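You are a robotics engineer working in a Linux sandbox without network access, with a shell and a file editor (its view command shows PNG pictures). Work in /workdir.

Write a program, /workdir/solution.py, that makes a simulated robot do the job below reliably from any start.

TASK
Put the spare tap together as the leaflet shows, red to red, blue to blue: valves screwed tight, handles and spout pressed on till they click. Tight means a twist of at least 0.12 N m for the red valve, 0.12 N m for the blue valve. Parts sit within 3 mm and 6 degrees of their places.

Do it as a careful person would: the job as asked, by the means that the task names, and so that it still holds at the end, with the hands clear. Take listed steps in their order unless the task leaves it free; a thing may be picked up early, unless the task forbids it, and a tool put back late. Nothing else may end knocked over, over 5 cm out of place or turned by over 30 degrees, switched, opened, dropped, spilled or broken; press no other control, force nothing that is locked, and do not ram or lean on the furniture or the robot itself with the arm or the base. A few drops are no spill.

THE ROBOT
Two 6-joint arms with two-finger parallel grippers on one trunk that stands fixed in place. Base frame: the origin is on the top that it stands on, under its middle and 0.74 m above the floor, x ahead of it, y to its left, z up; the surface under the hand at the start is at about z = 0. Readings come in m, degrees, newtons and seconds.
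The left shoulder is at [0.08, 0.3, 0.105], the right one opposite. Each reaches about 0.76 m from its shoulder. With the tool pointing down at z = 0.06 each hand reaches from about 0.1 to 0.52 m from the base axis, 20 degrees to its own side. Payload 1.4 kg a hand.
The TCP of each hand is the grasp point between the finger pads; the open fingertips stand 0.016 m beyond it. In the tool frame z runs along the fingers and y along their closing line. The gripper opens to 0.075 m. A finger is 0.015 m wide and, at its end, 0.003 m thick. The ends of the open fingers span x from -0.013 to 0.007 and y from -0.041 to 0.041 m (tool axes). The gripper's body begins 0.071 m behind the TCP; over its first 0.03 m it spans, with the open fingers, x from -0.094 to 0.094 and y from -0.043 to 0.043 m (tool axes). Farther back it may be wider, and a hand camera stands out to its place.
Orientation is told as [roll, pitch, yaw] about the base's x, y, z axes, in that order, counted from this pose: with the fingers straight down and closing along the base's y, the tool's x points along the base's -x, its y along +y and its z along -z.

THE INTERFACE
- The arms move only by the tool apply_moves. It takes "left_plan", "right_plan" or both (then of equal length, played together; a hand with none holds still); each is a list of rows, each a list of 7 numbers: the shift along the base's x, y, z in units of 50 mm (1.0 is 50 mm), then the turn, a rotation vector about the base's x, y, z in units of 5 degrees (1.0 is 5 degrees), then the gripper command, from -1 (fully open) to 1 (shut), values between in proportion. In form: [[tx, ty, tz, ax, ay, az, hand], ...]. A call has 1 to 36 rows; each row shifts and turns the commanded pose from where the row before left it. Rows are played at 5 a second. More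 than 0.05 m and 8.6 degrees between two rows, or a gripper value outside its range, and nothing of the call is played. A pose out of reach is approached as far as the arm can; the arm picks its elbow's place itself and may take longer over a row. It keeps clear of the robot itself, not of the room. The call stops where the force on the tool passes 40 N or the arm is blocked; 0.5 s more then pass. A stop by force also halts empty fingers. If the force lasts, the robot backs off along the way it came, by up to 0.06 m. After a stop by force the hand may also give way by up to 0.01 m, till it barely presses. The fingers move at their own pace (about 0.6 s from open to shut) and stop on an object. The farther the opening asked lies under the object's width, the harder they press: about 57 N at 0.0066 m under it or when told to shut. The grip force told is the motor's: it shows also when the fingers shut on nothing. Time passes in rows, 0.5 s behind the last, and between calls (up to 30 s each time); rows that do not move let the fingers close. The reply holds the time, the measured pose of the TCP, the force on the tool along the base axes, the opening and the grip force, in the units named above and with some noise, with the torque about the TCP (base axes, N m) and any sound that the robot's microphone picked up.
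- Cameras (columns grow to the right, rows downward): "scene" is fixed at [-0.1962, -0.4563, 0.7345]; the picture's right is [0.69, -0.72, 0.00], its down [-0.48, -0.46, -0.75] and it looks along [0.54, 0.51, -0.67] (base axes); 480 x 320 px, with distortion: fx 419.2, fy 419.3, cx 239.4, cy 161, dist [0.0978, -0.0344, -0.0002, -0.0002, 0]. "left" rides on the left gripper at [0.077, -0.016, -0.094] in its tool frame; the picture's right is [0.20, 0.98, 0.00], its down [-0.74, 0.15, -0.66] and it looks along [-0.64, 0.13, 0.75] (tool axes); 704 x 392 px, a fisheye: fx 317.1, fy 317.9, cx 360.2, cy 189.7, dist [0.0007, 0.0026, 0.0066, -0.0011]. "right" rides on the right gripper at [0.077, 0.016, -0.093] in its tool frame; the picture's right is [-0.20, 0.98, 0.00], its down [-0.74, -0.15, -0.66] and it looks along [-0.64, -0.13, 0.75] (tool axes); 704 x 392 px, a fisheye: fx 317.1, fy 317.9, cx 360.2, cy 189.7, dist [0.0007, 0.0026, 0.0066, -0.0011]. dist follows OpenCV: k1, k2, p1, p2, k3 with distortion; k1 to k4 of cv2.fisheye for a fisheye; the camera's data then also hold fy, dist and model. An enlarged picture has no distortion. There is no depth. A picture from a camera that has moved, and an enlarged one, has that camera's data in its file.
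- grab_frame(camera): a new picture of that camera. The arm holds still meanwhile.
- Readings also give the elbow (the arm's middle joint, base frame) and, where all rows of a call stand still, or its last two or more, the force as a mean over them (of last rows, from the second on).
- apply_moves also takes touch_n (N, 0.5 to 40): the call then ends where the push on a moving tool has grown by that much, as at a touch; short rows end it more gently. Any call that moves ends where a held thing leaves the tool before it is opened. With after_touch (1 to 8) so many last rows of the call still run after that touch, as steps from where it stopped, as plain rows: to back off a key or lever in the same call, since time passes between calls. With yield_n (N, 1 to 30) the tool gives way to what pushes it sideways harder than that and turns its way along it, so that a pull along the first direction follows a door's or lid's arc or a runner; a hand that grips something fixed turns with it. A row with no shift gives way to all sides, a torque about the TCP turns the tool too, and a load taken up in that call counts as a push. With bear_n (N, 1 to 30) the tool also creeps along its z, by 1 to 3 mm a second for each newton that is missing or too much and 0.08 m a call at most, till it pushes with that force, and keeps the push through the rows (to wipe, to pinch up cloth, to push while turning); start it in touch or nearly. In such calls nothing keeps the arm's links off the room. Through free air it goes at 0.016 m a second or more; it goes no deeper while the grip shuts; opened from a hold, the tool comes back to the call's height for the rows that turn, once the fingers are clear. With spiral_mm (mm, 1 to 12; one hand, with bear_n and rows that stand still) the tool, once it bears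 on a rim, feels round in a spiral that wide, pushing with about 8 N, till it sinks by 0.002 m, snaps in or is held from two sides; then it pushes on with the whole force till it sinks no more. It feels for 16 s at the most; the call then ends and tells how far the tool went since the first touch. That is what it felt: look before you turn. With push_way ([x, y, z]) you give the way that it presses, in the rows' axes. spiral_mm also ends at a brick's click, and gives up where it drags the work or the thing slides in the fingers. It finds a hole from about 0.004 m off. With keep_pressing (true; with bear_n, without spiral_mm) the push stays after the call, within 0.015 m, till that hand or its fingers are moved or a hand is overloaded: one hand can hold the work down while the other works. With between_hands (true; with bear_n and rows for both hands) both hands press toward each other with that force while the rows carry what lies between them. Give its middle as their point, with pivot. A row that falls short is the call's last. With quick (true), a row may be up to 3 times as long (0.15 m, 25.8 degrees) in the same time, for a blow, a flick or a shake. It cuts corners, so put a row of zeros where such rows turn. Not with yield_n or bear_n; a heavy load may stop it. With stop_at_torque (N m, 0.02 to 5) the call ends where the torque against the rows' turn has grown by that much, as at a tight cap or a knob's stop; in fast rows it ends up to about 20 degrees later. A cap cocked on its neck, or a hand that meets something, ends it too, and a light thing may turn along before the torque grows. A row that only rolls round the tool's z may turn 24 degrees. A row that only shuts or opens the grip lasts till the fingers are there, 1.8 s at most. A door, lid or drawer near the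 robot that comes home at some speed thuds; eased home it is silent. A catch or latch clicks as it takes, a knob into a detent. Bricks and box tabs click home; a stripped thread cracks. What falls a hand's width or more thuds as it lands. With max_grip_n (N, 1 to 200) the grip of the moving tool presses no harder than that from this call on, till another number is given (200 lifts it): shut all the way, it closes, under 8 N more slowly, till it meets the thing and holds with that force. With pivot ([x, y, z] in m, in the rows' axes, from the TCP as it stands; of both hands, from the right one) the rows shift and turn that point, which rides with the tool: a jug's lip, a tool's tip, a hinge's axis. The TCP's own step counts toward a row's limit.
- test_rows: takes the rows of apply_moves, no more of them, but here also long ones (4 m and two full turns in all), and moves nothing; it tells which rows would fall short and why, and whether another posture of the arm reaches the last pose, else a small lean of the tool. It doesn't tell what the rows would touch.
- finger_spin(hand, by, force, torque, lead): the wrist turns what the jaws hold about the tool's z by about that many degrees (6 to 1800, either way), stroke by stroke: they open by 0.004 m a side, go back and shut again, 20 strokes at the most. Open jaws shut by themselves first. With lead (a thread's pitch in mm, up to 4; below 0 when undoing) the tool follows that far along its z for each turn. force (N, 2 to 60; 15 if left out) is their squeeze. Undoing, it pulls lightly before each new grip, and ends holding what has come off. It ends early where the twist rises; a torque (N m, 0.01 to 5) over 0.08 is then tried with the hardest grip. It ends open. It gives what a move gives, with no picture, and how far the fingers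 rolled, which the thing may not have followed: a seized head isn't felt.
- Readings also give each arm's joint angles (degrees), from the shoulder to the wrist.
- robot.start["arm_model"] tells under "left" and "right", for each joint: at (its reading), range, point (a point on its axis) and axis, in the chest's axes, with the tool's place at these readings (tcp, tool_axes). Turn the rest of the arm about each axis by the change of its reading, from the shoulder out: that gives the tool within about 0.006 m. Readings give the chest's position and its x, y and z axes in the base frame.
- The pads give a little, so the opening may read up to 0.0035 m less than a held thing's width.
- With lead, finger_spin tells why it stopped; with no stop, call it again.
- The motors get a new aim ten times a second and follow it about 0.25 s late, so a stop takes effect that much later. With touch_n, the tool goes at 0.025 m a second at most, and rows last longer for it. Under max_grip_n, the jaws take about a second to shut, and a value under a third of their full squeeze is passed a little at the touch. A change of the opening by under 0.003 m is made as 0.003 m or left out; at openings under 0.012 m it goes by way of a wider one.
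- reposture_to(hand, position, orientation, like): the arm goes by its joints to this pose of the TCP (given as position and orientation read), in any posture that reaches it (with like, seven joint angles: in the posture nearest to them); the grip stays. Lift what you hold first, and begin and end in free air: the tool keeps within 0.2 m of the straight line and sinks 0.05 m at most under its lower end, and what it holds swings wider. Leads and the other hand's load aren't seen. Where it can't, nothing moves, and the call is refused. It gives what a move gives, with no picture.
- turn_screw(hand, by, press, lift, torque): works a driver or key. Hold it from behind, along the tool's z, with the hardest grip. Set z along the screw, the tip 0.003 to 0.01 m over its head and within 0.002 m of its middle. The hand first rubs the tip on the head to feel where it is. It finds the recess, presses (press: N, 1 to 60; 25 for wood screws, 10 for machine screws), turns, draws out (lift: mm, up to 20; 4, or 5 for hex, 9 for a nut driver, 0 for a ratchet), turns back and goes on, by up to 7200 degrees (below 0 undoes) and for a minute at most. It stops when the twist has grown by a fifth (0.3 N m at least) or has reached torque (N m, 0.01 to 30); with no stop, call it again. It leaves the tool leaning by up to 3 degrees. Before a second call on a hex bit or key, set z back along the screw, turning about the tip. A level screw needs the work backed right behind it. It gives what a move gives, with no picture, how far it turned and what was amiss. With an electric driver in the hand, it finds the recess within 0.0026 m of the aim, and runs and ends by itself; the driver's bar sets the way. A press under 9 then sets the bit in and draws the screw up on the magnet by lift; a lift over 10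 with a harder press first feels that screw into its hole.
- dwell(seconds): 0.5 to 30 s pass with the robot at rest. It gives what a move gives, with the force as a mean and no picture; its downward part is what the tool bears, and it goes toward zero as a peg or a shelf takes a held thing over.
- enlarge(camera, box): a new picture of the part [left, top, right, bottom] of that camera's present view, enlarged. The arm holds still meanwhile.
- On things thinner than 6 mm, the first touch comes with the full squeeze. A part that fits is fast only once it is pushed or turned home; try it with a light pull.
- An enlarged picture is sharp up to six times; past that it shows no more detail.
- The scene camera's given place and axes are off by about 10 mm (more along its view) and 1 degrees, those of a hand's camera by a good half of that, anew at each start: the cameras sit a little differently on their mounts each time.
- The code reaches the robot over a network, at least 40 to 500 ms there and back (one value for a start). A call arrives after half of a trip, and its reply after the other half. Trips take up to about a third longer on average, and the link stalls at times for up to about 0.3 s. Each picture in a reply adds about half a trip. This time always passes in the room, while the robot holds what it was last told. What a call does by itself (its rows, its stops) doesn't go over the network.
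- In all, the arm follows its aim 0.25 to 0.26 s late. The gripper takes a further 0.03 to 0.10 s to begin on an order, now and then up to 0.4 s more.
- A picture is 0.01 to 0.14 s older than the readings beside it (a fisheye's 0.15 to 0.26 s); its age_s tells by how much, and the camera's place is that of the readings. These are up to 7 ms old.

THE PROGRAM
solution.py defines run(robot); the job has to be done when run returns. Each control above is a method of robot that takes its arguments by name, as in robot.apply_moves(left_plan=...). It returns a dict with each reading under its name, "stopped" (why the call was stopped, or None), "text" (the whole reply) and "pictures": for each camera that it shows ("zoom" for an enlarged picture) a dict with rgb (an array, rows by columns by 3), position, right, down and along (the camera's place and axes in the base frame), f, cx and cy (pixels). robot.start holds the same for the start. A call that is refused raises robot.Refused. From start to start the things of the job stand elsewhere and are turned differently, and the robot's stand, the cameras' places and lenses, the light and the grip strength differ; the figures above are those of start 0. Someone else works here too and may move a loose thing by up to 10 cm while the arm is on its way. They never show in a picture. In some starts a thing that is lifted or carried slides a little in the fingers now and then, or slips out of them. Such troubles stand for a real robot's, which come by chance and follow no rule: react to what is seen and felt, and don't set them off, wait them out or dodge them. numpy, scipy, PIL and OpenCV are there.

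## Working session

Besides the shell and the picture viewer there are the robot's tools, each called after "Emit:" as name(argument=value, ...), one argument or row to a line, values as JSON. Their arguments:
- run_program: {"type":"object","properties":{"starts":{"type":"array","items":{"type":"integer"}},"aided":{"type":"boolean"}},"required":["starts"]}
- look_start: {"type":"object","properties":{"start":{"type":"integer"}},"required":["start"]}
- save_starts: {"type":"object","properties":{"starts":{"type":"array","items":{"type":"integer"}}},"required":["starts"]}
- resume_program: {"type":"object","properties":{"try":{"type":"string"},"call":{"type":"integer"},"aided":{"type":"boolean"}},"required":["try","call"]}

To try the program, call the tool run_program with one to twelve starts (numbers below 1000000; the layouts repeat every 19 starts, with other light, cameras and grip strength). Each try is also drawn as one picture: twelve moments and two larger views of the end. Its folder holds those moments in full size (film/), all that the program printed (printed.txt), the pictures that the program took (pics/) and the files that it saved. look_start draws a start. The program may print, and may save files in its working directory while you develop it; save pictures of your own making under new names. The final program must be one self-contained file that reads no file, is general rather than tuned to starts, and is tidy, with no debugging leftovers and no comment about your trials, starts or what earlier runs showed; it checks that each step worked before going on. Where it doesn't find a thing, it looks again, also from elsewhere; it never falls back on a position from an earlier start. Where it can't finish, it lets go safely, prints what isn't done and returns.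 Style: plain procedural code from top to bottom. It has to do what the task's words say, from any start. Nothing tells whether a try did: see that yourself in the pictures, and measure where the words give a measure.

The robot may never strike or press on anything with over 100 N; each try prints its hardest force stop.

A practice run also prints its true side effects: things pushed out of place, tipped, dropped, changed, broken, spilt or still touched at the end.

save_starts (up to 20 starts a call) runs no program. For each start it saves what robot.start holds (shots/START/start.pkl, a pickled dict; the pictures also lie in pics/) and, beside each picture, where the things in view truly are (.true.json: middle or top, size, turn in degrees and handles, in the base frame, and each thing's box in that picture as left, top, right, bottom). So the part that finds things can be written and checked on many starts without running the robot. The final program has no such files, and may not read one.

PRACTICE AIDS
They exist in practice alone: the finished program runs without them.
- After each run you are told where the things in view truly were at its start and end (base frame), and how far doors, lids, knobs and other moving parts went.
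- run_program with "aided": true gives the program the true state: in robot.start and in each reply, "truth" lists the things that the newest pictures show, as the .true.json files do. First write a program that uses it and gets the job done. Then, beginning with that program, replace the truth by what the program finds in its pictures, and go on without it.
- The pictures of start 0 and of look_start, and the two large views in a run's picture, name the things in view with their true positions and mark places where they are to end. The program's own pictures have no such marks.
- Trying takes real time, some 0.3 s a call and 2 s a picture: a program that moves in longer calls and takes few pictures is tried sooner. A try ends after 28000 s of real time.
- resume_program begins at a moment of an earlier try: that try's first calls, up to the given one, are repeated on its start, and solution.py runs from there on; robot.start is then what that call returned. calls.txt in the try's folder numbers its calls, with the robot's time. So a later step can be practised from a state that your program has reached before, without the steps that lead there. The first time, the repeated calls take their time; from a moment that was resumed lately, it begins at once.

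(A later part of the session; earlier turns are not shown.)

```bash
cd /workdir; cat src/g_plan.py
```

```text
# ---------------------------------------------------------------- the parts, and how to hold them

FINGER_OUTLINE = np.array([(7, 0, -25), (7, 0, 0), (6, 0, 16), (-6, 0, 17), (-14, 0, 0), (-34, 0, -25)]) * MM


def leaning(lean, turn=0.0):
    """A tool that points down a part's axis and closes along its y, then leans about y."""
    return about(1, lean * DEG) @ DOWN @ about(2, turn * DEG)


def finger_rim(R):
    t = np.linspace(0, 1, 20)[:, None]
    return np.vstack([a + t * (b - a) for a, b in zip(FINGER_OUTLINE[:-1], FINGER_OUTLINE[1:])]) @ R.T


def grasp_list(rows):
    """Tool frames in a part's frame, with the opening to come with, the width held, a drawback, and whether it can seat the part."""
    return dict(zip(("tool", "opening", "width", "cost", "seats"), map(np.array, zip(*rows))))


def some(grasps, which):
    return {key: column[which] for key, column in grasps.items()}


def joined(*lists):
    return {key: np.concatenate([grasps[key] for grasps in lists]) for key in lists[0]}


def tips_height(tool, opening):
    x, y, z, place = np.moveaxis(tool[..., 2, :], -1, 0)
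    return place + 0.0167 * z - 0.006 * np.abs(x) - (opening / 2 + 0.002) * np.abs(y)


def valve_grasps():
    """On the hexagon, or else, to get a valve out of a corner, on its thread or stem, with one finger brushing it, or end to end."""
    rows, lying = [], on_its_side(0, 0, 0)
    holds = ((0.0203, 1, 0.022, 0.0), (0.0152, -1, 0.019, 0.2), (0.0385, 1, 0.007, 0.4), (0.049, 1, 0.007, 0.6))
    for (edge, way, width, drawback), lean, turn, roll, spare in product(
            holds, (-45, -50, -55, -60, -65, -70, -80, -90, -100, -110, -120, -130), (0, 180), (0, -12, 12, -24, 24), (2, 4, 7, 11)):
        R, opening = leaning(lean, turn), width + 2 * spare * MM
        rim = finger_rim(R)
        for depth in np.arange(0.0095, 0.003, -0.001):
            x = depth - rim[:, 0].max()
            tool = flat(0, 0, roll * DEG) @ frame([x, 0, edge - way * (way * rim[np.abs(rim[:, 0] + x) < 0.012, 2]).min()], R)
            if tips_height(lying @ tool, opening) > 0.0015:
                cost = drawback + abs(roll) / 50 + 2 / spare - 0.18 + (0.0095 - depth) * 60
                rows.append((tool, opening, width, cost, drawback == 0 and lean > -85 and abs(roll) < 20))
                if spare == 4 and lean % 10 == 0:
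                    rows += [(tool @ frame([0, side * (0.0035 + width / 10), 0]), opening, width, cost + 0.9, False) for side in (-1, 1)]
                break
    for lean, turn, shift in product((0, -12, 12, -24, 24), (0, 180), (0, -0.003, 0.003)):
        tool = flat(0, shift, 90 * DEG) @ upright_grasp(lean, 1.5, 9) @ flat(0, 0, turn * DEG)
        rows.append((inv(lying) @ tool, 0.074, 0.062, 0.5 + abs(shift) * 80, False))
    return grasp_list(rows)


def upright_grasp(lean, lowest, middle):
    """From above, the fingertips down to one height and the pads centred on the axis at another."""
    R = leaning(lean)
    rim = finger_rim(R)
    z = lowest * MM - rim[:, 2].min()
    level = rim[np.abs(rim[:, 2] + z - middle * MM) < 0.001, 0]
    return frame([-(level.min() + level.max()) / 2, 0, z], R)


def upright_grasps(turn, lowest, middle, width, openings):
    return grasp_list((flat(0, 0, turn * DEG) @ upright_grasp(lean, lowest, middle), opening, width,
                       (lean / 35) ** 2 + 0.3 * k, True)
                      for lean in (0, -10, 10, -20, 20, -30, 30, -35, 35, -40, 40) for k, opening in enumerate(openings))


def overturned_grasps(turn, lowest, middle, width, openings):
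    """On a shroud or handle that lies upside down."""
    return grasp_list((frame([0, 0, 0.027], about(2, turn * DEG) @ about(1, np.pi)) @ upright_grasp(lean, lowest, middle), opening, width,
                       0.3 * k, False) for lean in (0, -20, 20, -30, 30, -35, 35, -40, 40, -45, 45) for k, opening in enumerate(openings))


def shroud_grasps():
    on_side = grasp_list((frame([0, 0, 0.011], leaning(side * lean)) @ frame([0.002, 0, -0.004]), opening, 0.038, 0.3 * k, False)
                         for lean in range(50, 131, 5) for side in (-1, 1) for k, opening in enumerate((0.066, 0.052)))
    return joined(upright_grasps(0, 4, 9, 0.038, (0.066, 0.052)), on_side, overturned_grasps(0, 8, 17, 0.038, (0.066, 0.052)))


def handle_grasps():
    on_knobs = grasp_list((flat(0, 0, 45 * DEG) @ frame([side * 0.016, 0, 0.0174], leaning(side * lean)) @ frame([0.002, 0, -0.005]),
                           0.064, 0.045, 0.4, False) for lean in range(30, 111, 10) for side in (-1, 1))
    return joined(upright_grasps(45, 11, 19, 0.026, (0.056, 0.044)), on_knobs, overturned_grasps(45, 14.5, 21, 0.024, (0.05, 0.04)))


def spout_grasps():
    """On the rising tube, so that a push goes straight down the spigot, with the camera beside the bow, where it sees the collar;
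    or with the fingertips alone, for a spout that lies on the table."""
    standing = grasp_list((frame([0, 0, z * MM], about(2, side * turn * DEG) @ leaning(lean)) @ frame([0.004, 0, -0.003]),
                           0.046, 0.018, ((lean - 15) / 30) ** 2 + abs(z - 55) / 100 + max(turn - 120, 0) / 60, True)
                          for z, lean, turn, side in product((35, 50, 65, 80), (0, 10, 20, 25, 30, 40), range(70, 151, 10), (-1, 1)))
    lying = grasp_list((frame([0, 0, z * MM], about(2, side * turn * DEG) @ leaning(way * lean)) @ frame([0, 0, -0.0105 - abs(turn - 90) * 1e-4]),
                        0.04, 0.018, 1 + abs(turn - 90) / 100, lean < 70 and way > 0)
                       for z, lean, turn, side, way in product((35, 55, 70, 78), (45, 50, 55, 60, 75, 90, 105, 120), (60, 75, 90, 105, 120),
                                                               (-1, 1), (-1, 1)))
    grasps = joined(standing, lying)
    balls = np.vstack([hand_balls(hand, 0.046) for hand in HANDS])
    X = apply(np.stack([backed(grasps["tool"], d) for d in (0, 0.02, 0.04)], 1), balls[:, :3])
    room = room_to(part_blocks("spout", np.eye(4)), X, balls[:, 3]).min(1)
    return some({**grasps, "cost": grasps["cost"] + np.maximum(1 - room / 0.008, 0)}, room > 0.003)


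def bow_grasps():
    """On the top of the bow of a spout that lies, with the camera over the outlet, from where it sees the collar."""
    return grasp_list((frame([0.05, 0, 0.0828], about(1, along * DEG)) @ frame([-0.05, 0, 0], about(2, side * turn * DEG) @ leaning(lean))
                       @ frame([0, 0, -0.0105 - abs(turn - 90) * 1e-4]), 0.04, 0.018, abs(turn - 90) / 60 + abs(lean - 85) / 60 + abs(along - 95) / 100, False)
                      for along, lean, turn, side in product((60, 75, 90, 105), (70, 80, 90, 100), (70, 80, 90, 100, 110), (-1, 1)))


def turns(step):
    return flat(0, 0, np.arange(0, 360, step) * DEG)


def balls_of(points):
    return np.array(points, float) * MM


def part_blocks(kind, T):
    if kind == "valve":
        return [drum(T, 9.5, 0, 16), drum(T, 13.5, 16, 19), drum(T, 11.5, 19, 37), drum(T, 3.5, 37, 62)]
    if kind == "shroud":
        return [drum(T, 19.5, 0, 27)]
    if kind == "handle":
        return [drum(T, 11.8, 0, 27)] + [rod(*apply(T, np.array([(x, y, 19), (-x, -y, 19)]) * MM), 0.005) for x, y in ((24, 0), (0, 24))]
    line = apply(T, SPOUT_LINE)
    return [rod(a, b, 0.01) for a, b in zip(line[:-1], line[1:])]


SPOUT_LINE = np.array([(0, 0, 0)] + [(50 - 50 * np.cos(a), 0, 83 + 50 * np.sin(a))
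                                     for a in np.linspace(0, np.pi, 7)] + [(100, 0, 74)]) * MM
THREAD, PITCH = 0.006, 0.002
KINDS = {
    "valve": {
        "model": VALVE, "rolls": (0, 20, 40), "grasps": valve_grasps(), "seat": 0.06, "way_in": 0.03, "mouths": (0.016,),
        "pick_turns": turns(360), "seat_turns": turns(10), "radius": 0.03, "rests": ((96, 0), (0, 0)),
        "balls": balls_of([(0, 0, 8, 9), (0, 0, 18, 13), (0, 0, 28, 11), (0, 0, 45, 4), (0, 0, 58, 4)])},
    "shroud": {
        "model": SHROUD, "rolls": (0,), "grasps": shroud_grasps(), "seat": 0.076, "way_in": 0.052, "mouths": (0.046, 0.021),
        "pick_turns": turns(15), "seat_turns": turns(15), "radius": 0.024, "rests": ((0, 0), (95, 0), (180, 0)),
        "releases": ((0, 0, 0), (20, 0, 0.2), (35, 0, 0.5), (88, 0, 1.5), (95, 0, 1.6), (104, 0, 1.9), (180, 0, 3)),
        "balls": balls_of([(x, y, z, 8) for x, y in ((12, 0), (-12, 0), (0, 12), (0, -12)) for z in (7, 20)])},
    "handle": {
        "model": HANDLE, "rolls": (0,), "grasps": handle_grasps(), "seat": 0.1065, "way_in": 0.026, "mouths": (0.0155,),
        "pick_turns": turns(90), "seat_turns": turns(90), "radius": 0.03, "rests": ((0, 0), (55, 45), (168, 45), (180, 0)),
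        "releases": ((0, -45, 0), (18, -45, 0.15), (55, -45, 0.8), (72, -45, 1.0), (84, -45, 1.5), (180, -45, 3)),
        "balls": balls_of([(0, 0, 10, 11)] + [(x, y, 19, 6) for x, y in ((23, 0), (-23, 0), (0, 23), (0, -23))])},
    "spout": {
        "model": SPOUT, "rolls": (0,), "grasps": spout_grasps(), "seat": 0.082, "way_in": 0.032, "mouths": (0.023,),
        "pick_turns": turns(360), "seat_turns": turns(360), "radius": 0.08, "rests": ((90, 90), (90, -90)),
        "balls": np.vstack([np.c_[np.linspace(a, b, 3 + 3 * (a[2] == 0)), [0.011] * (3 + 3 * (a[2] == 0))] for a, b in zip(SPOUT_LINE[:-1], SPOUT_LINE[1:])]
                           + [balls_of([(0, 0, -14, 7)])])},
}


def kind_of(name):
    return name.split()[-1]


def stands(T):
    return T[2, 2] > 0.95


def middle_of(name, T):
    return (T @ MIDDLES[kind_of(name)])[:3, 3]


def lowest_point(kind, T):
    return min(apply(T, outline(KINDS[kind]["model"], apply(inv(T), eye), 0.002)[0])[:, 2].min() for eye in 9 * np.eye(3)[:2])


def resting(kind, tilt, spin):
    """A part that is spun about its axis, then tilted, and touches the table, its middle over the origin."""
    T = frame(R=about(1, tilt * DEG) @ about(2, spin * DEG)) @ inv(MIDDLES[kind])
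    return raised(T, -lowest_point(kind, T))


def post(tap, name):
    """The foot of the post on which a part belongs, turned as the part has to be."""
    return tap @ {"red": flat(0, 0.078), "blue": flat(0, -0.078), "spout": flat(0, 0, np.pi)}[name.split()[0]]


def seat(tap, name):
    return post(tap, name) @ frame([0, 0, KINDS[kind_of(name)]["seat"]])


# The tap's board is fixed in the room: the wall is this far behind it; the sill and the pane are this far to its right, and this high.
BACK_WALL = 0.405
WINDOW = ((0.665, 0.145), (0.785, 2.0))


def present_poses(job):
    return job["parts"] | {arm["load"]: tool_of(arm) @ arm["held"] for arm in job["arms"].values() if arm["load"]}


def scenery(job, without=None):
    """Everything on the table, but for one part."""
    tap = job["tap"]
    blocks = fixtures(job) + [drum(tap, 16, 0, 82), rod(*apply(tap, [(0, -0.07, 0.045), (0, 0.07, 0.045)]), 0.01)]
    blocks += [drum(post(tap, colour), radius, 0, top) for colour in COLOURS for radius, top in ((20, 76), (27, 30))]
    blocks += [drum(np.eye(4), 50, 0, 70), drum(np.eye(4), 25, 0, 900), block(flat(tap[0, 3] + BACK_WALL + 0.5, 0), (0.5, 2, 2))]
    blocks += [block(flat(0, tap[1, 3] - distance - 0.5), (2, 0.5, height)) for distance, height in WINDOW]
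    blocks += [block(job["things"]["leaflet"] @ frame([0.075, 0, 0.132], about(1, 30 * DEG)) @ frame([0.05, 0, 0]), (0.052, 0.212, 0.155))]
    for name, T in present_poses(job).items():
        if name != without:
            blocks += part_blocks(kind_of(name), T) + [block(T @ frame([0.05, 0, 0.095]), (0.04, 0, 0.025), 0.0, 0.008)] * (name == "spout")
    return blocks


def other_hand(hand):
    return HANDS[hand == "left"]


def mirrored(hand, degrees):
    """A posture that is given for the right arm."""
    return np.array(degrees) * DEG * ([1] * 6 if hand == "right" else [-1, 1, 1, 1, -1, -1])


PARKED = (-58, -38, 103, 82, 24, 111)


def obstacles(job, hand, without=None, other_posture=None):
    """What one arm has to keep clear of: the scenery and the other arm, parked unless its posture is given."""
    other = other_hand(hand)
    shoulder, elbow, wrist, tool = chain(other, mirrored(other, PARKED) if other_posture is None else other_posture)
    return scenery(job, without) + [
        drum(frame(arm_base(other)), 50, 0, 70), rod(shoulder, elbow, 0.055), rod(elbow, wrist, 0.055),
        rod(wrist, tool[:3, 3], 0.07), rod(*apply(tool, [(-0.07, 0, -0.09), (0.085, 0, -0.1)]), 0.055)]


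def ease(arm, tools, gaps, blocks):
    """How well a hand gets through each sequence of tool frames: up to 2, and -9 where it doesn't."""
    q = motor_posture(arm, tools)
    room = joint_room(q).min(-1)
    ok = (room > 1 * DEG) & (np.abs(np.diff(q, axis=-2)).max((-1, -2), initial=0) < 40 * DEG)
    score, gaps = np.full(room.shape, -9.0), np.broadcast_to(gaps, room.shape)
    for gap in np.unique(gaps[ok]):
        these = ok & (gaps == gap)
        clear = np.concatenate([clearance(arm, chunk, hand_balls(arm["hand"], gap), blocks, True).min(-1)
                                for chunk in np.array_split(q[these], these.sum() // 200 + 1)])
        roomy = 1.5 * np.sqrt(np.clip(clear / 0.01, 0, 1)) + 0.5 * np.minimum(room[these] / (8 * DEG), 1)
        score[these] = np.where(clear > -0.004, roomy + 700 * np.minimum(clear, 0), -9)
    return score


STAND_OFF, LIFT = 0.04, 0.03


def pick_ease(arm, grasps, poses, blocks, floor=0.0):
    """For each pose of a part and each grasp: how well it can be taken or put down, the fingertips staying above a floor."""
    tools = poses[:, None] @ grasps["tool"]
    ways = np.stack([backed(tools, STAND_OFF), backed(tools, 0.018), tools, raised(tools, LIFT - 0.004)], -3)
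    return np.where(tips_height(tools, grasps["opening"]) > floor, ease(arm, ways, grasps["opening"], blocks), -9)


def seat_ease(arm, kind, grasps, poses, blocks):
    way_in = KINDS[kind]["way_in"]
    tools = raised(poses[:, None] @ grasps["tool"], THREAD * (kind == "valve"))
    down = np.stack([raised(tools, way_in), raised(tools, way_in / 2), tools], -3)
    away = np.stack([tools, backed(tools, 0.015), backed(tools, 0.03)], -3)
    return np.minimum(ease(arm, down, grasps["width"], blocks), ease(arm, away, grasps["width"] + 0.016, blocks) + 0.3)


def best_transfer(arm, kind, grasps, pose, ends, blocks, end_ease):
    """The best grasp, with the poses of the part at which it begins and ends; grasps like those that failed count less."""
    starts = pose @ (turns(30) if kind == "valve" and stands(pose) else KINDS[kind]["pick_turns"])
    pick = pick_ease(arm, grasps, starts, blocks, lowest_point(kind, pose) - 0.004 * (kind == "valve"))
    for failed in arm["failed"]:
        change = inv(failed) @ starts[:, None] @ grasps["tool"]
        pick -= 0.6 * (norm(change[..., :3, 3], axis=-1) < 0.012) * (np.trace(change[..., :3, :3], axis1=-2, axis2=-1) > 2.85)
    shortlist = np.argsort(grasps["cost"] - pick.max(0))[:250]
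    shortlist = shortlist[pick.max(0)[shortlist] > -9]
    if not len(shortlist) or not len(ends):
        return {"score": -9}
    pick, grasps = pick[:, None, shortlist], some(grasps, shortlist)
    put = end_ease(grasps)
    score = 0.6 * np.minimum(pick, put) + 0.2 * (pick + put) - grasps["cost"]
    i, j, g = np.unravel_index(score.argmax(), score.shape)
    return {**some(grasps, g), "score": score.max(), "hand": arm["hand"], "start": starts[i], "end": ends[j]}


def plan_seating(job, name, seats):
    """The best hand and grasp to bring a part from where it is to one of these poses on the tap."""
    kind, plans = kind_of(name), []
    for arm in job["arms"].values():
        blocks = obstacles(job, arm["hand"], name)
        plans.append(best_transfer(arm, kind, seating_grasps(kind), job["parts"][name], seats, blocks,
                                   lambda grasps: seat_ease(arm, kind, grasps, seats, blocks) - turn_to_go(job, name, seats)[:, None]))
    return {**max(plans, key=lambda plan: plan["score"]), "to_seat": True}


def turn_to_go(job, name, seats):
    """The drawback of standing the spout in its socket so that it has yet to be turned."""
    return (name == "spout") * np.abs(yaw_of(inv(seat(job["tap"], name)) @ seats)) / 4


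def seating_grasps(kind):
    grasps = some(KINDS[kind]["grasps"], KINDS[kind]["grasps"]["seats"])
    return {**grasps, "cost": grasps["cost"] + (kind == "valve") * np.abs(grasps["tool"][:, 2, 2] + 0.55)}


def releases(kind, pose, spots):
    """Poses at which to let a part go, and their drawbacks: one that has toppled is turned up as far as the hand can lean, just over a spot."""
    if "releases" not in KINDS[kind] or stands(pose):
        return spots, np.zeros(len(spots))
    ways = [(raised(resting(kind, side * tilt, spin), height), cost + 45 * height)
            for (tilt, spin, cost), side, height in product(KINDS[kind]["releases"], (-1, 1), (0, 0.005, 0.012, 0.025))]
    return np.concatenate([spots @ T for T, _ in ways]), np.repeat([cost for _, cost in ways], len(spots))


def plan_relay(job, name, seats, choice):
    """The best hand and choice of grasp to bring a part to a free spot from which it can be seated."""
    kind, spots, plans, onward = kind_of(name), free_spots(job, name), [], []
    blocks = {hand: obstacles(job, hand, name) for hand in HANDS}
    for hand, arm in job["arms"].items():
        grasps = seating_grasps(kind)
        tools = spots[0] @ grasps["tool"]
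        grasps = some(grasps, (tips_height(tools, grasps["opening"]) > 0) & (tools[:, 2, 2] < -0.5))
        grasps = some(grasps, np.argsort(grasps["cost"])[:400 // len(seats)])
        onward.append((np.minimum(pick_ease(arm, grasps, spots, blocks[hand]), seat_ease(arm, kind, grasps, seats, blocks[hand]).max(0))
                       - grasps["cost"]).max(1))
    onward = np.max(onward, 0)
    spots = spots[onward > max(onward.max(initial=0) - 0.4, -3)]
    spots, costs = releases(kind, job["parts"][name], spots[::len(spots) // 40 + 1])
    for hand, arm in job["arms"].items():
        plans.append(best_transfer(arm, kind, choice, job["parts"][name], spots, blocks[hand],
                                   lambda grasps: pick_ease(arm, grasps, spots, blocks[hand]) - costs[:, None]))
    plan = max(plans, key=lambda plan: plan["score"])
    return {**plan, "score": min(plan["score"], onward.max(initial=-9)) - 0.5, "to_seat": False}


def sticks_in(holder, spout):
    """Whether a spout is in its holder, as one that stands lower than the tap has to be."""
    return stands(spout) and spout[2, 3] < 0.05 or holder is not None and any(
        apart(T, spout) < 0.035 and angle_between(T[:3, 2], spout[:3, 2]) < 15 * DEG for T in flipped(holder) @ SPOUT_HOLE)


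def props_holder(job, name):
    return name == "spout" and not stands(job["parts"][name]) and sticks_in(job["things"].get("holder"), job["parts"][name])


def seats_for(job, name):
    """The poses that a part may be given on the tap; a spout that is picked off the table is first stood in its socket anyhow."""
    fallen = name == "spout" and not stands(job["parts"][name])
    return seat(job["tap"], name) @ (turns(20) if fallen else KINDS[kind_of(name)]["seat_turns"])


def plan_transfer(job, name):
    """Chooses hand and grasp to bring a part to its seat or, where none does that well, to a better spot first."""
    seats = seats_for(job, name)
    plan = plan_relay(job, name, seats, bow_grasps()) if props_holder(job, name) else plan_seating(job, name, seats)
    if plan["score"] < 0.8 and plan["to_seat"]:
        plan = max(plan, plan_relay(job, name, seats, KINDS[kind_of(name)]["grasps"]), key=lambda plan: plan["score"])
    if plan["score"] < -6:
        raise Trouble(f"no hand can get at the {name}")
    return plan


def free_spots(job, name):
    """Poses in which a part can be put down on open table; for a spout that stands, turned otherwise in its hole."""
    kind, T = kind_of(name), job["parts"][name]
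    if name == "spout" and stands(T):
        spots = T @ flat(0, 0, np.outer((-1, 1), np.arange(0, 101, 10)) * DEG)
        free = room_to(scenery(job, name), apply(spots, SPOUT_LINE[3:]), 0.014) > 0.008
        free[:, 0] = True
        return spots[np.minimum.accumulate(free, 1)]
    x, y = (v.ravel() for v in np.meshgrid(np.arange(0.12, 0.45, 0.04), np.arange(-0.48, 0.49, 0.04)))
    blocks = scenery(job, name) + [drum(frame(arm_base(hand)), 95, 0, 100) for hand in HANDS]
    room = room_to(blocks, np.c_[x, y, 0 * x + 0.015][:, None], 0.0)
    free = (room >= min(max(0.055, KINDS[kind]["radius"] + 0.015), np.sort(room)[-8])) & (np.abs(y - job["tap"][1, 3]) < 0.45)
    rest = {"valve": on_its_side(0, 0, 0), "spout": resting("spout", 90, 90 * np.sign(T[2, 1]))}.get(kind, np.eye(4))
    return flat(x[free, None], y[free, None], np.arange(0, 360, 30) * DEG).reshape(-1, 4, 4) @ rest


SPARE_TURN = 30 * DEG


def plan_strokes(job, name):
    """Chooses a hand, its grasp on a valve in its post at the start of a stroke, the stroke's angle and a way to come by."""
    yaws, plans = np.arange(360, 0, -10) * DEG, []
    place = seat(job["tap"], name)
    for arm, lean in product(job["arms"].values(), (0, -15, 15, -30, 30)):
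        blocks = obstacles(job, arm["hand"], name)
        grasps = flat(0, 0, yaws) @ upright_grasp(lean, 21.5, 28)
        turning = ease(arm, np.stack([place @ grasps, raised(place, THREAD) @ grasps], 1), 0.04, blocks)
        for way in np.array([(0, 0, -50), (-35, 0, -10), (35, 0, -10)]) * MM:
            tools = np.stack([raised(place, THREAD) @ grasps @ frame(way * t) for t in (1, 0.5)], 1)
            coming = ease(arm, tools, 0.05, blocks)
            for span in (120, 60):
                worst = np.min([np.roll(turning, -k) for k in range(span // 10 + 4)] + [coming], 0)
                score = worst + span / 200 - abs(lean) / 60 - 0.03 * np.abs(motor_posture(arm, place @ grasps)[:, 5] + span * DEG / 2)
                k = score.argmax()
                plans.append({"score": score[k], "hand": arm["hand"], "tool": grasps[k], "span": span * DEG, "way": way})
    plan = max(plans, key=lambda plan: plan["score"])
    if plan["score"] < -3:
        raise Trouble(f"no hand has room to turn the {name}")
    return plan


def as_held(arm):
    return grasp_list([(inv(arm["held"]), arm["gap"] + 0.016, arm["gap"], 0.0, True)])


def handiest(arm, poses, score):
    """Of the poses of a held part with a good score, one that is near the arm's present posture."""
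    if not len(poses) or score.max() < -3:
        raise Trouble(f"the {arm['load']} can't be put there as it is held")
    return poses[np.argmax(score - 0.1 * np.abs(motor_posture(arm, poses @ inv(arm["held"])) - arm["q"]).max(1))]
```

```bash
cd /workdir; cat src/h_act.py; cat src/b_parts.py
```

```text
# ---------------------------------------------------------------- moving

def read_pose(reply, hand):
    R = Rotation.from_euler("xyz", reply[hand + "_orientation"], degrees=True).as_matrix()
    return frame(reply[hand + "_position"], R @ DOWN)


def new_job(robot):
    job = {"robot": robot, "arms": {}, "things": {}, "parts": {}, "on_tap": set(), "clicked": set(), "fallen": set(), "doubts": []}
    for hand in HANDS:
        tool = read_pose(robot.start, hand)
        job["arms"][hand] = {"hand": hand, "errors": USUAL_ERRORS, "sightings": [], "q": inverse(hand, tool), "slack": np.zeros(6),
                             "mount": inv(tool) @ camera_of(robot.start["pictures"][hand])["T"], "opening": OPEN, "load": None,
                             "failed": []}
    note_readings(job, robot.start)
    return job


def note_readings(job, reply):
    for hand, arm in job["arms"].items():
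        q = inverse(hand, read_pose(reply, hand))
        arm["slack"] = np.clip(arm["slack"] + (q - arm["q"]) / max(arm["errors"][10], 0.1 * DEG), -1, 1)
        arm.update(q=q, gap=reply[hand + "_finger_gap"], force=np.array(reply[hand + "_wrist_force"]))


def call(job, control, **arguments):
    try:
        reply = getattr(job["robot"], control)(**arguments)
    except job["robot"].Refused as refusal:
        raise Trouble(f"{control} was refused: {refusal}")
    if "left_position" in reply:
        note_readings(job, reply)
    return reply


def tool_of(arm):
    return true_tool(arm["hand"], arm["errors"], arm["q"], arm["slack"])


def play(job, paths, pace=1.0, rest=0, **options):
    """Leads the arms through close sequences of postures."""
    plans = {}
    for hand, path in paths.items():
        arm = job["arms"][hand]
        plans[hand] = rows_through(forward(hand, np.vstack([arm["q"], path])), 1 - 2 * arm["opening"] / OPEN, pace)
    count = max(map(len, plans.values())) + rest
    for first in range(0, count, 36):
        rows = {hand + "_plan": (plan + [[0.0] * 6 + plan[-1][6:]] * (count - len(plan)))[first:first + 36] for hand, plan in plans.items()}
        reply = call(job, "apply_moves", **rows, **options)
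        if reply["stopped"]:
            return reply
    for hand, path in paths.items():
        arm = job["arms"][hand]
        for left_to_go in arm["q"] - path:
            arm["slack"] = np.where(np.abs(left_to_go) > 1.5 * DEG, np.sign(left_to_go), arm["slack"])
    return reply


def follow(job, arm, tools, pace, rest=0, **options):
    """Leads a hand through a close sequence of true tool frames, the first being where it is."""
    q = motor_posture(arm, tools)
    slack = np.clip(arm["slack"] + (q[1:] - q[0]) / (0.05 * DEG), -1, 1)
    return play(job, {arm["hand"]: q[1:] + arm["errors"][10] * slack}, pace, rest, **options)


def glide(job, arm, T, pace=0.4, rest=0, **options):
    """Moves a hand straight to where it is truly at T."""
    start = tool_of(arm)
    t = np.linspace(0, 1, int(apart(start, T) / 0.004 + norm(untwist(inv(start) @ T)[3:]) / (2 * DEG)) + 2)[:, None]
    R = rot(t * rvec(T[:3, :3] @ start[:3, :3].T)) @ start[:3, :3]
    return follow(job, arm, frame(start[:3, 3] + t * (T[:3, 3] - start[:3, 3]), R), pace, rest, **options)


def press(job, arm, force, rows, **options):
    """Lets a hand creep straight down till it pushes with that force."""
    ends = forward(arm["hand"], motor_posture(arm, np.array([tool_of(arm), raised(tool_of(arm), -0.01)])))
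    way = [float(v) for v in unit(ends[1, :3, 3] - ends[0, :3, 3])]
    still = [[0.0] * 6 + [1 - 2 * arm["opening"] / OPEN]] * rows
    return call(job, "apply_moves", **{arm["hand"] + "_plan": still}, bear_n=force, push_way=way, **options)


GIVE = np.array([0.25, 0.25, 0.35, 5.5, 5.5, 5.5]) * DEG


def bear_down(job, arm, force):
    """Winds each soft joint up by its share, so that the hand pushes down harder by that force, and no more to the side."""
    levers = (forward(arm["hand"], arm["q"] + 1e-4 * np.eye(6)) - forward(arm["hand"], arm["q"]))[:, 2, 3] / 1e-4
    return play(job, {arm["hand"]: between(arm["q"], arm["q"] - force * levers * GIVE)[1:]}, 0.12, 3)


def settle_at(job, arm, T, within=0.0007):
    """Glides to T, and again while the readings show that the hand has stopped short."""
    for _ in range(4):
        if glide(job, arm, T, rest=2)["stopped"] or apart(tool_of(arm), T) > 0.009:
            raise Trouble(f"the {arm['hand']} hand met something")
        if apart(tool_of(arm), T) < within:
            break


def shift_load(job, arm, way):
    glide(job, arm, shifted(tool_of(arm), way), 0.3, 2)


def settle_load(job, arm, pose):
    """Brings the held part to a pose; what the sticking wrist leaves undone of a turn is made up for by a shift."""
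    settle_at(job, arm, pose @ inv(arm["held"]))
    for _ in range(3):
        miss = (pose - tool_of(arm) @ arm["held"])[:3, 3]
        if norm(miss[:2]) > 0.0007:
            shift_load(job, arm, miss)


def set_opening(job, arm, opening, **options):
    arm["opening"] = min(opening, OPEN)
    return call(job, "apply_moves", **{arm["hand"] + "_plan": [[0.0] * 6 + [1 - 2 * arm["opening"] / OPEN]] * 2}, **options)


def load_balls(arm):
    if arm["load"] is None:
        return hand_balls(arm["hand"], max(arm["gap"], arm["opening"]))
    balls = KINDS[kind_of(arm["load"])]["balls"]
    return hand_balls(arm["hand"], arm["gap"], np.c_[apply(arm["held"], balls[:, :3]), balls[:, 3]])


def travel(job, arm, q):
    """Takes an arm round all known obstacles to a posture, the slower the nearer it is to them."""
    for _ in range(2):
        blocks = obstacles(job, arm["hand"], arm["load"], job["arms"][other_hand(arm["hand"])]["q"])
        corners = find_path(arm, arm["q"], q, load_balls(arm), blocks)
        path = np.vstack([between(a, b, 2 * DEG)[1:] for a, b in zip(corners[:-1], corners[1:])])
        pace = np.interp(clearance(arm, path, load_balls(arm), blocks), (0.015, 0.06), (0.3, 0.8))
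        reply = play(job, {arm["hand"]: path}, pace, 3)
        if reply["stopped"]:
            raise Trouble(f"the {arm['hand']} arm was stopped on its way: {reply['stopped']}")
        if np.abs(arm["q"] - q).max() < 4 * DEG:
            return
    raise Trouble(f"the {arm['hand']} arm didn't get where it should")


def make_way(job, hand):
    """Parks the other arm, and gives this one."""
    other = job["arms"][other_hand(hand)]
    if np.abs(other["q"] - mirrored(other["hand"], PARKED)).max() > 6 * DEG:
        travel(job, other, mirrored(other["hand"], PARKED))
    return job["arms"][hand]


# ---------------------------------------------------------------- looking

def look(job, arm):
    reply = call(job, "grab_frame", camera=arm["hand"])
    cam = prepare(camera_of(reply["pictures"][arm["hand"]]))
    cam.update({key: arm[key] for key in ("hand", "q", "slack", "gap")})
    aim_camera(job, cam)
    if "tap" in job:
        mark_taken(job, cam)
    return cam


def look_closer(job, cam, model, T):
    """An enlarged picture of a shape that is in the hand camera's present view."""
    uv = project(cam, apply(T, outline(model, apply(inv(T), cam["T"][:3, 3]), 0.004)[0]))
    size = min(np.ptp(uv, axis=0).max() + 50, 300)
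    corner = np.clip((uv.min(0) + uv.max(0) - size) / 2, 0, np.array(cam["hidden"].shape[::-1]) - size)
    reply = call(job, "enlarge", camera=cam["hand"], box=[int(v) for v in np.r_[corner, corner + size]])
    zoom = camera_of(reply["pictures"]["zoom"])
    zoom = {**zoom, "rgb": cv2.resize(zoom["rgb"], None, fx=0.75, fy=0.75, interpolation=cv2.INTER_AREA),
            "f": zoom["f"] * 0.75, "c": (zoom["c"] + 0.5) * 0.75 - 0.5}
    zoom = prepare(zoom, cam["cast"])
    zoom.update({key: cam[key] for key in ("hand", "q", "slack", "gap")})
    return aim_camera(job, zoom)


def screened(job, cam, without):
    """A picture that knows which things other than one may hide what lies behind them."""
    solids = placed(TAP, job["tap"]) if without != "tap" else []
    for name, model in (("holder", HOLDER[:1]), ("kit", FILTER_BLOCK)):
        if name in job["things"] and name != without:
            solids += placed(model, job["things"][name])
    for name, T in present_poses(job).items():
        if name != without:
            solids += placed(KINDS[kind_of(name)]["model"], T)
    other = job["arms"][other_hand(cam["hand"])]
    return {**cam, "screen": solids + placed(SHUT_HAND, tool_of(other)) * bool(other["load"])}


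def refit(cam, model, T, axes, spread, reach, first=(0, 0, 0)):
    """Fits a shape that is near T; spread (mm, degrees) tells how it may have moved along and about the axes."""
    local = inv(axes) @ T
    model, spread = placed(model, local), np.array(spread) * np.repeat([MM, DEG], 3)
    fitted, quality, H = fit([cam], model, slide(cam, model, shifted(axes, first), reach)[1], spread, prior=axes)
    return fitted @ local, quality, H


def sight_tap(job, cam):
    """The tap's pose in this picture, or None; a good sighting also improves the arm's calibration."""
    view = screened(job, cam, "tap")
    if len(edges_in(view, TAP, job["tap"])[0]) < 110:
        return None
    T, quality, H = refit(view, TAP, job["tap"], job["tap"], (10, 10, 10, 2, 2, 2), 24)
    show(view, TAP, T, quality, job["tap"], job["tap"])
    if quality < 0.45:
        return None
    note_sighting(job, cam, T, H)
    seen = inv(cam["T"]) @ T
    calibrate(job)
    return aim_camera(job, cam)["T"] @ seen


def viewpoint(arm, point, distance, blocks, unlike=(), tilts=(5, 15, 25, 35, 45)):
    """The best posture in which a hand's camera looks at a point, from another side than those in unlike, and its merit."""
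    tilt, heading, roll = (v.ravel() * DEG for v in np.meshgrid(tilts, range(0, 360, 30), range(0, 360, 20)))
    R = about(2, heading) @ about(1, np.pi - tilt) @ about(2, roll)
    tools = frame(point - distance * R[..., 2], R @ about(0, -8 * DEG)) @ inv(arm["mount"])
    q = motor_posture(arm, tools)
    ok = joint_room(q) > 3 * DEG
    if not ok.any():
        return None, -9
    q, way, tilt = q[ok], -R[ok, :, 2], tilt[ok]
    room = clearance(arm, q, hand_balls(arm["hand"], OPEN), blocks)
    sight = room_to(blocks, point + way[:, None] * np.arange(0.06, distance, 0.01)[:, None], 0.0)
    merit = np.minimum(room / 0.03, 1) + np.minimum(sight / 0.03, 1) - tilt - 0.1 * np.abs(q - arm["q"]).max(1) - 9 * (room < 0.015)
    for eye in unlike:
        merit -= 2 * np.maximum(1 - angle_between(way, eye - point) / (35 * DEG), 0)
    return q[merit.argmax()], merit.max()
TAP_BOARD = np.array([45, 135, 22.5]) * MM
TAP = ([box((0, 0, 11.75), (45, 135, 10.75)),
        lathe((0, 0, 0), [(16, 31), (16, 81)], [(16, 81), (7.55, 81)]),
        lathe((0, 0, 46.1), [(9.8, -78), (9.8, 78)], [], about(0, 90 * DEG))]
       + [lathe((x, y, 22.5), [(4.4, 0), (4.4, 1.8)], [(4.4, 1.8)]) for x in (-32, 32) for y in (-122.2, 122.2)]
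       + [lathe((0, y, 0), [(27, 22.5), (27, 25.7), (23.9, 30.3), (20, 30.31), (20, 75)],
                [(27, 25.7), (23.9, 30.3), (20, 75), (10.1, 75), (20.2, 60.7), (20.2, 69.5)]) for y in (-78, 78)])
VALVE = [lathe((0, 0, 0), [(7.7, 0), (9.25, 1.5), (9.25, 5.1)], [(7.7, 0), (9.25, 1.5)]),
         lathe((0, 0, 0), [(9.5, 5.1), (9.5, 16.1)], [(9.5, 5.1)]),
         lathe((0, 0, 0), [(13.45, 16.1), (13.45, 19.2)]),
         hexagon(11, 19.2, 34.6),
         lathe((0, 0, 0), [(9, 34.6), (9, 37.3)], [(9, 35.4), (9, 37.1)]),
         lathe((0, 0, 0), [(3.8, 37.3), (3.8, 61.2), (3, 62)], [(3.8, 61.2)])]
SHROUD = [lathe((0, 0, 0), [(19.85, 0), (19.55, 11.5), (18.55, 19), (16.5, 25.3), (5.55, 27.4)], [(19.85, 0), (15.35, 0), (16.5, 25.3), (5.55, 27.4)])]
HANDLE = ([lathe((0, 0, 0), [(12, 0), (12, 23.7), (10.95, 24.8)], [(12, 0), (5.4, 0), (12, 15.35), (12, 23.7), (10.95, 24.8)]),
           lathe((0, 0, 0), [(9.5, 24.8), (9.5, 25.9), (8.5, 26.8)], [(9.5, 24.8), (8.5, 26.8)])]
          + [lathe((0, 0, 17.4), [(4.7, 10), (4.4, 18), (5.9, 22), (5.9, 25.3), (3, 28.5)], [], about(2, turn * DEG) @ about(1, 90 * DEG))
             for turn in (0, 90, 180, 270)])
SPOUT = [lathe((0, 0, 0), [(7, -23), (7, 0)], [(7, -23)]),
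         lathe((0, 0, 0), [(14.1, 0), (14.1, 6), (11.5, 8.5)], [(14.1, 0), (14.1, 6)]),
         lathe((0, 0, 0), [(8.85, 8.5), (8.85, 82.8)], []),
         bow((50, 0, 82.8), 50, 8.85),
         lathe((100, 0, 0), [(10.35, 67), (10.35, 83.8)])]
HOLDER = [box((0, 0, 13.5), (100, 40, 13.5))] + [lathe((x, 0, 26.9), [(9, 0), (9, 0.1)], [(9, 0.1)]) for x in (5, 70)]
SHUT_HAND = [box((-6, 0, -15), (13, 13, 31)), box((-22, 0, -45), (30, 25, 15)), box((-44, 0, -100), (51, 43, 42))]
FILTER_BLOCK = [box((0, 0, 12.5), (75, 35, 12.5))]
LEAFLET = [wire([(0, -209, 4), (0, 209, 4), (150, 209, 263), (150, -209, 263), (0, -209, 4)])]
```

```bash
cd /workdir; cp -r src dev/src_ctx11; ls runs | tail -8; cat dev/seg.sh; cat dev/exp14.py; cat dev/exp11.py; cat dev/build.sh; cat dev/final.sh; cat runs/042_start41/printed.txt | cut -c1-160 | head -60
```

```text
037_start22
038_start22
039_start3
039_start39
039_start41
040_start39
041_start7
042_start41
#!/bin/bash
# seg.sh run from to : compact log between two patterns
awk -v a="$2" -v b="$3" '$0~a{p=1} p&&$0~b&&!($0~a){exit} p' runs/$1/log.txt | grep -v "fit tap\|^miss\|^   at \|^stroke\|^twist\|push \|holder rise" | sed -e "s/'opening': //; s/'width': //; s/'cost': //; s/'seats': //; s/'hand': //; s/'score': //" -E -e 's/([0-9]\.[0-9]{2})[0-9]+/\1/g; s/ +/ /g; s/ moved//; s/ fit//' | cut -c1-${4:-170}


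def run(robot):
    job,x=restore(robot,BLOB); job.setdefault('doubts',[]); job.setdefault('fallen',set())
    for a in job['arms'].values(): a.setdefault('failed',[])
    print(fit_part(job,'spout'))
    clear_hands(job)


def toss(job,name,tilt,rng,on_board=False):
    kind=kind_of(name); locate(job,name); plans=[]; p0=middle_of(name,job['parts'][name])
    for z in (.05,.07,.1,.14):
        spots=free_spots(job,'red shroud'); d=norm(spots[:,:2,3]-p0[:2],axis=1); spots=spots[d<=max(.13,np.sort(d)[60])]; spots=spots[rng.choice(len(spots),40)]
        if on_board: spots=job['tap']@flat(rng.choice([-.035,.035],40),rng.uniform(-.05,.05,40),rng.uniform(0,6.3,40),.03)
        spots=raised(spots,z+.04*(kind=='spout'))@frame(R=about(0 if kind=='spout' else 1,tilt*DEG)@about(2,-45*DEG*(kind=='handle')))@inv(MIDDLES[kind])
        for hand,arm in job['arms'].items():
            blocks=obstacles(job,hand,name)
            plans.append(best_transfer(arm,kind,KINDS[kind]['grasps'],job['parts'][name],spots,blocks,lambda g:ease(arm,(spots[:,None]@g['tool'])[...,None,:,:],g['opening'],blocks)))
        plan=max(plans,key=lambda p:p['score'])
        if plan['score']>-.5: break
    dbg('toss',name,tilt,z,plan['score'])
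    if plan['score']<-3: return
    arm=grip(job,name,plan)
    if name=='spout': draw_out(job,arm)
    lift(job,arm,LIFT)
    travel(job,arm,motor_posture(arm,plan['end']@plan['tool']))
    set_opening(job,arm,OPEN); note_slip(job,arm); print('tossed',name,tilt,on_board)
    glide(job,arm,raised(backed(tool_of(arm),.03),.03))
def run(robot):
    if 'BLOB' in globals():
        job,x=restore(robot,BLOB); todo=x['todo']; skip=True
    else:
        job=new_job(robot); survey(job); skip=False
        rng=np.random.default_rng(int(abs(job['tap'][1,3])*1e5)); t=[(95,150),(150,60),(60,150),(150,95)][rng.integers(4)]
        todo=[('spout',rng.choice([-60,60])),('red valve',20),('red shroud',t[0]),('red handle',rng.choice([65,150,150,110])),('blue shroud',t[1])]
    rng=np.random.default_rng(int(abs(job['tap'][1,3])*1e5)+len(todo))
    for k,(name,tilt) in enumerate(todo):
        try:
            if not skip: toss(job,name,tilt,rng,on_board=name!='spout' and rng.random()<(.6 if 'valve' in name else .25))
        except Trouble as e: print('toss',name,e)
        skip=False
        mark(job,'tossed_'+name.replace(' ','_'),todo=todo[k:])
        print(name,'fitted' if fit_part(job,name) else 'NOT FITTED')
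    clear_hands(job)
#!/bin/bash
# build.sh exp.py [state.pkl]
cd /workdir; cat src/*.py $1 dev/hooks.py > solution.py
if [ -n "$2" ]; then python3 -c "
import base64,zlib,sys
print('BLOB=',repr(base64.b64encode(zlib.compress(open('$2','rb').read())).decode()))" >> solution.py; fi
python3 -c "import solution"
#!/bin/bash
# the final solution.py: src without the development lines
cd /workdir; cat src/*.py | grep -v -E '^\s*(show|mark|dbg)\(' | cat -s > /tmp/fin.py
python3 - <<'P'
import re
s=open('/tmp/fin.py').read()
s=re.sub(r'\n+(?=def |class |# -{20})','\n\n\n',s)
s=re.sub(r'(?m)^(# -{20}.*)\n+',r'\1\n\n',s)
s=re.sub(r'(?m)^(def .*\n(?:(?:    .*)?\n)*?    .*\n)\n(?=[A-Z#])',r'\1\n\n',s)
open('/workdir/solution.py','w').write(s)
P
python3 -c "import solution"; python3 -m pyflakes solution.py 2>/dev/null; wc solution.py
#603 spout: the spout sits awry in the fingers
#727 spout: the right arm didn't get where it should
#786 spout: the spout can't be lined up with its place
#825 spout: the spout sits awry in the fingers
#852 spout: the spout sits awry in the fingers
#945 spout: the left arm was stopped on its way: stopped in row 5 (left hand): the force on the tool passed its limit at 45 N (the readings are from after the s
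#946 spout: the left arm was stopped on its way: stopped in row 8 (left hand): the force on the tool passed its limit at 42 N (the readings are from after the s
#995 spout: no camera gets near enough
#1014 spout: the spout isn't where it was
#1025 spout: the right arm didn't get where it should
#1034 spout: no hand can get at the spout
#1046 spout: the spout isn't where it was
#1048 spout: the right arm was stopped on its way: stopped in row 5 (right hand): the arm was blocked (hand on something outside); the commanded pose is now the
#1083 spout: no camera gets near enough
#1086 spout: no camera gets near enough
#1100 spout: the spout isn't where it was
#1104 spout: the right arm was stopped on its way: stopped in row 18 (right hand): the force on the tool passed its limit at 42 N (the readings are from after t
#1142 spout: no camera gets near enough
#1150 spout: no camera gets near enough
#1163 spout: no camera gets near enough
#1174 spout: no camera gets near enough
#1183 spout: no camera gets near enough
#1191 spout: the spout is nowhere to be seen
#1191 False
```

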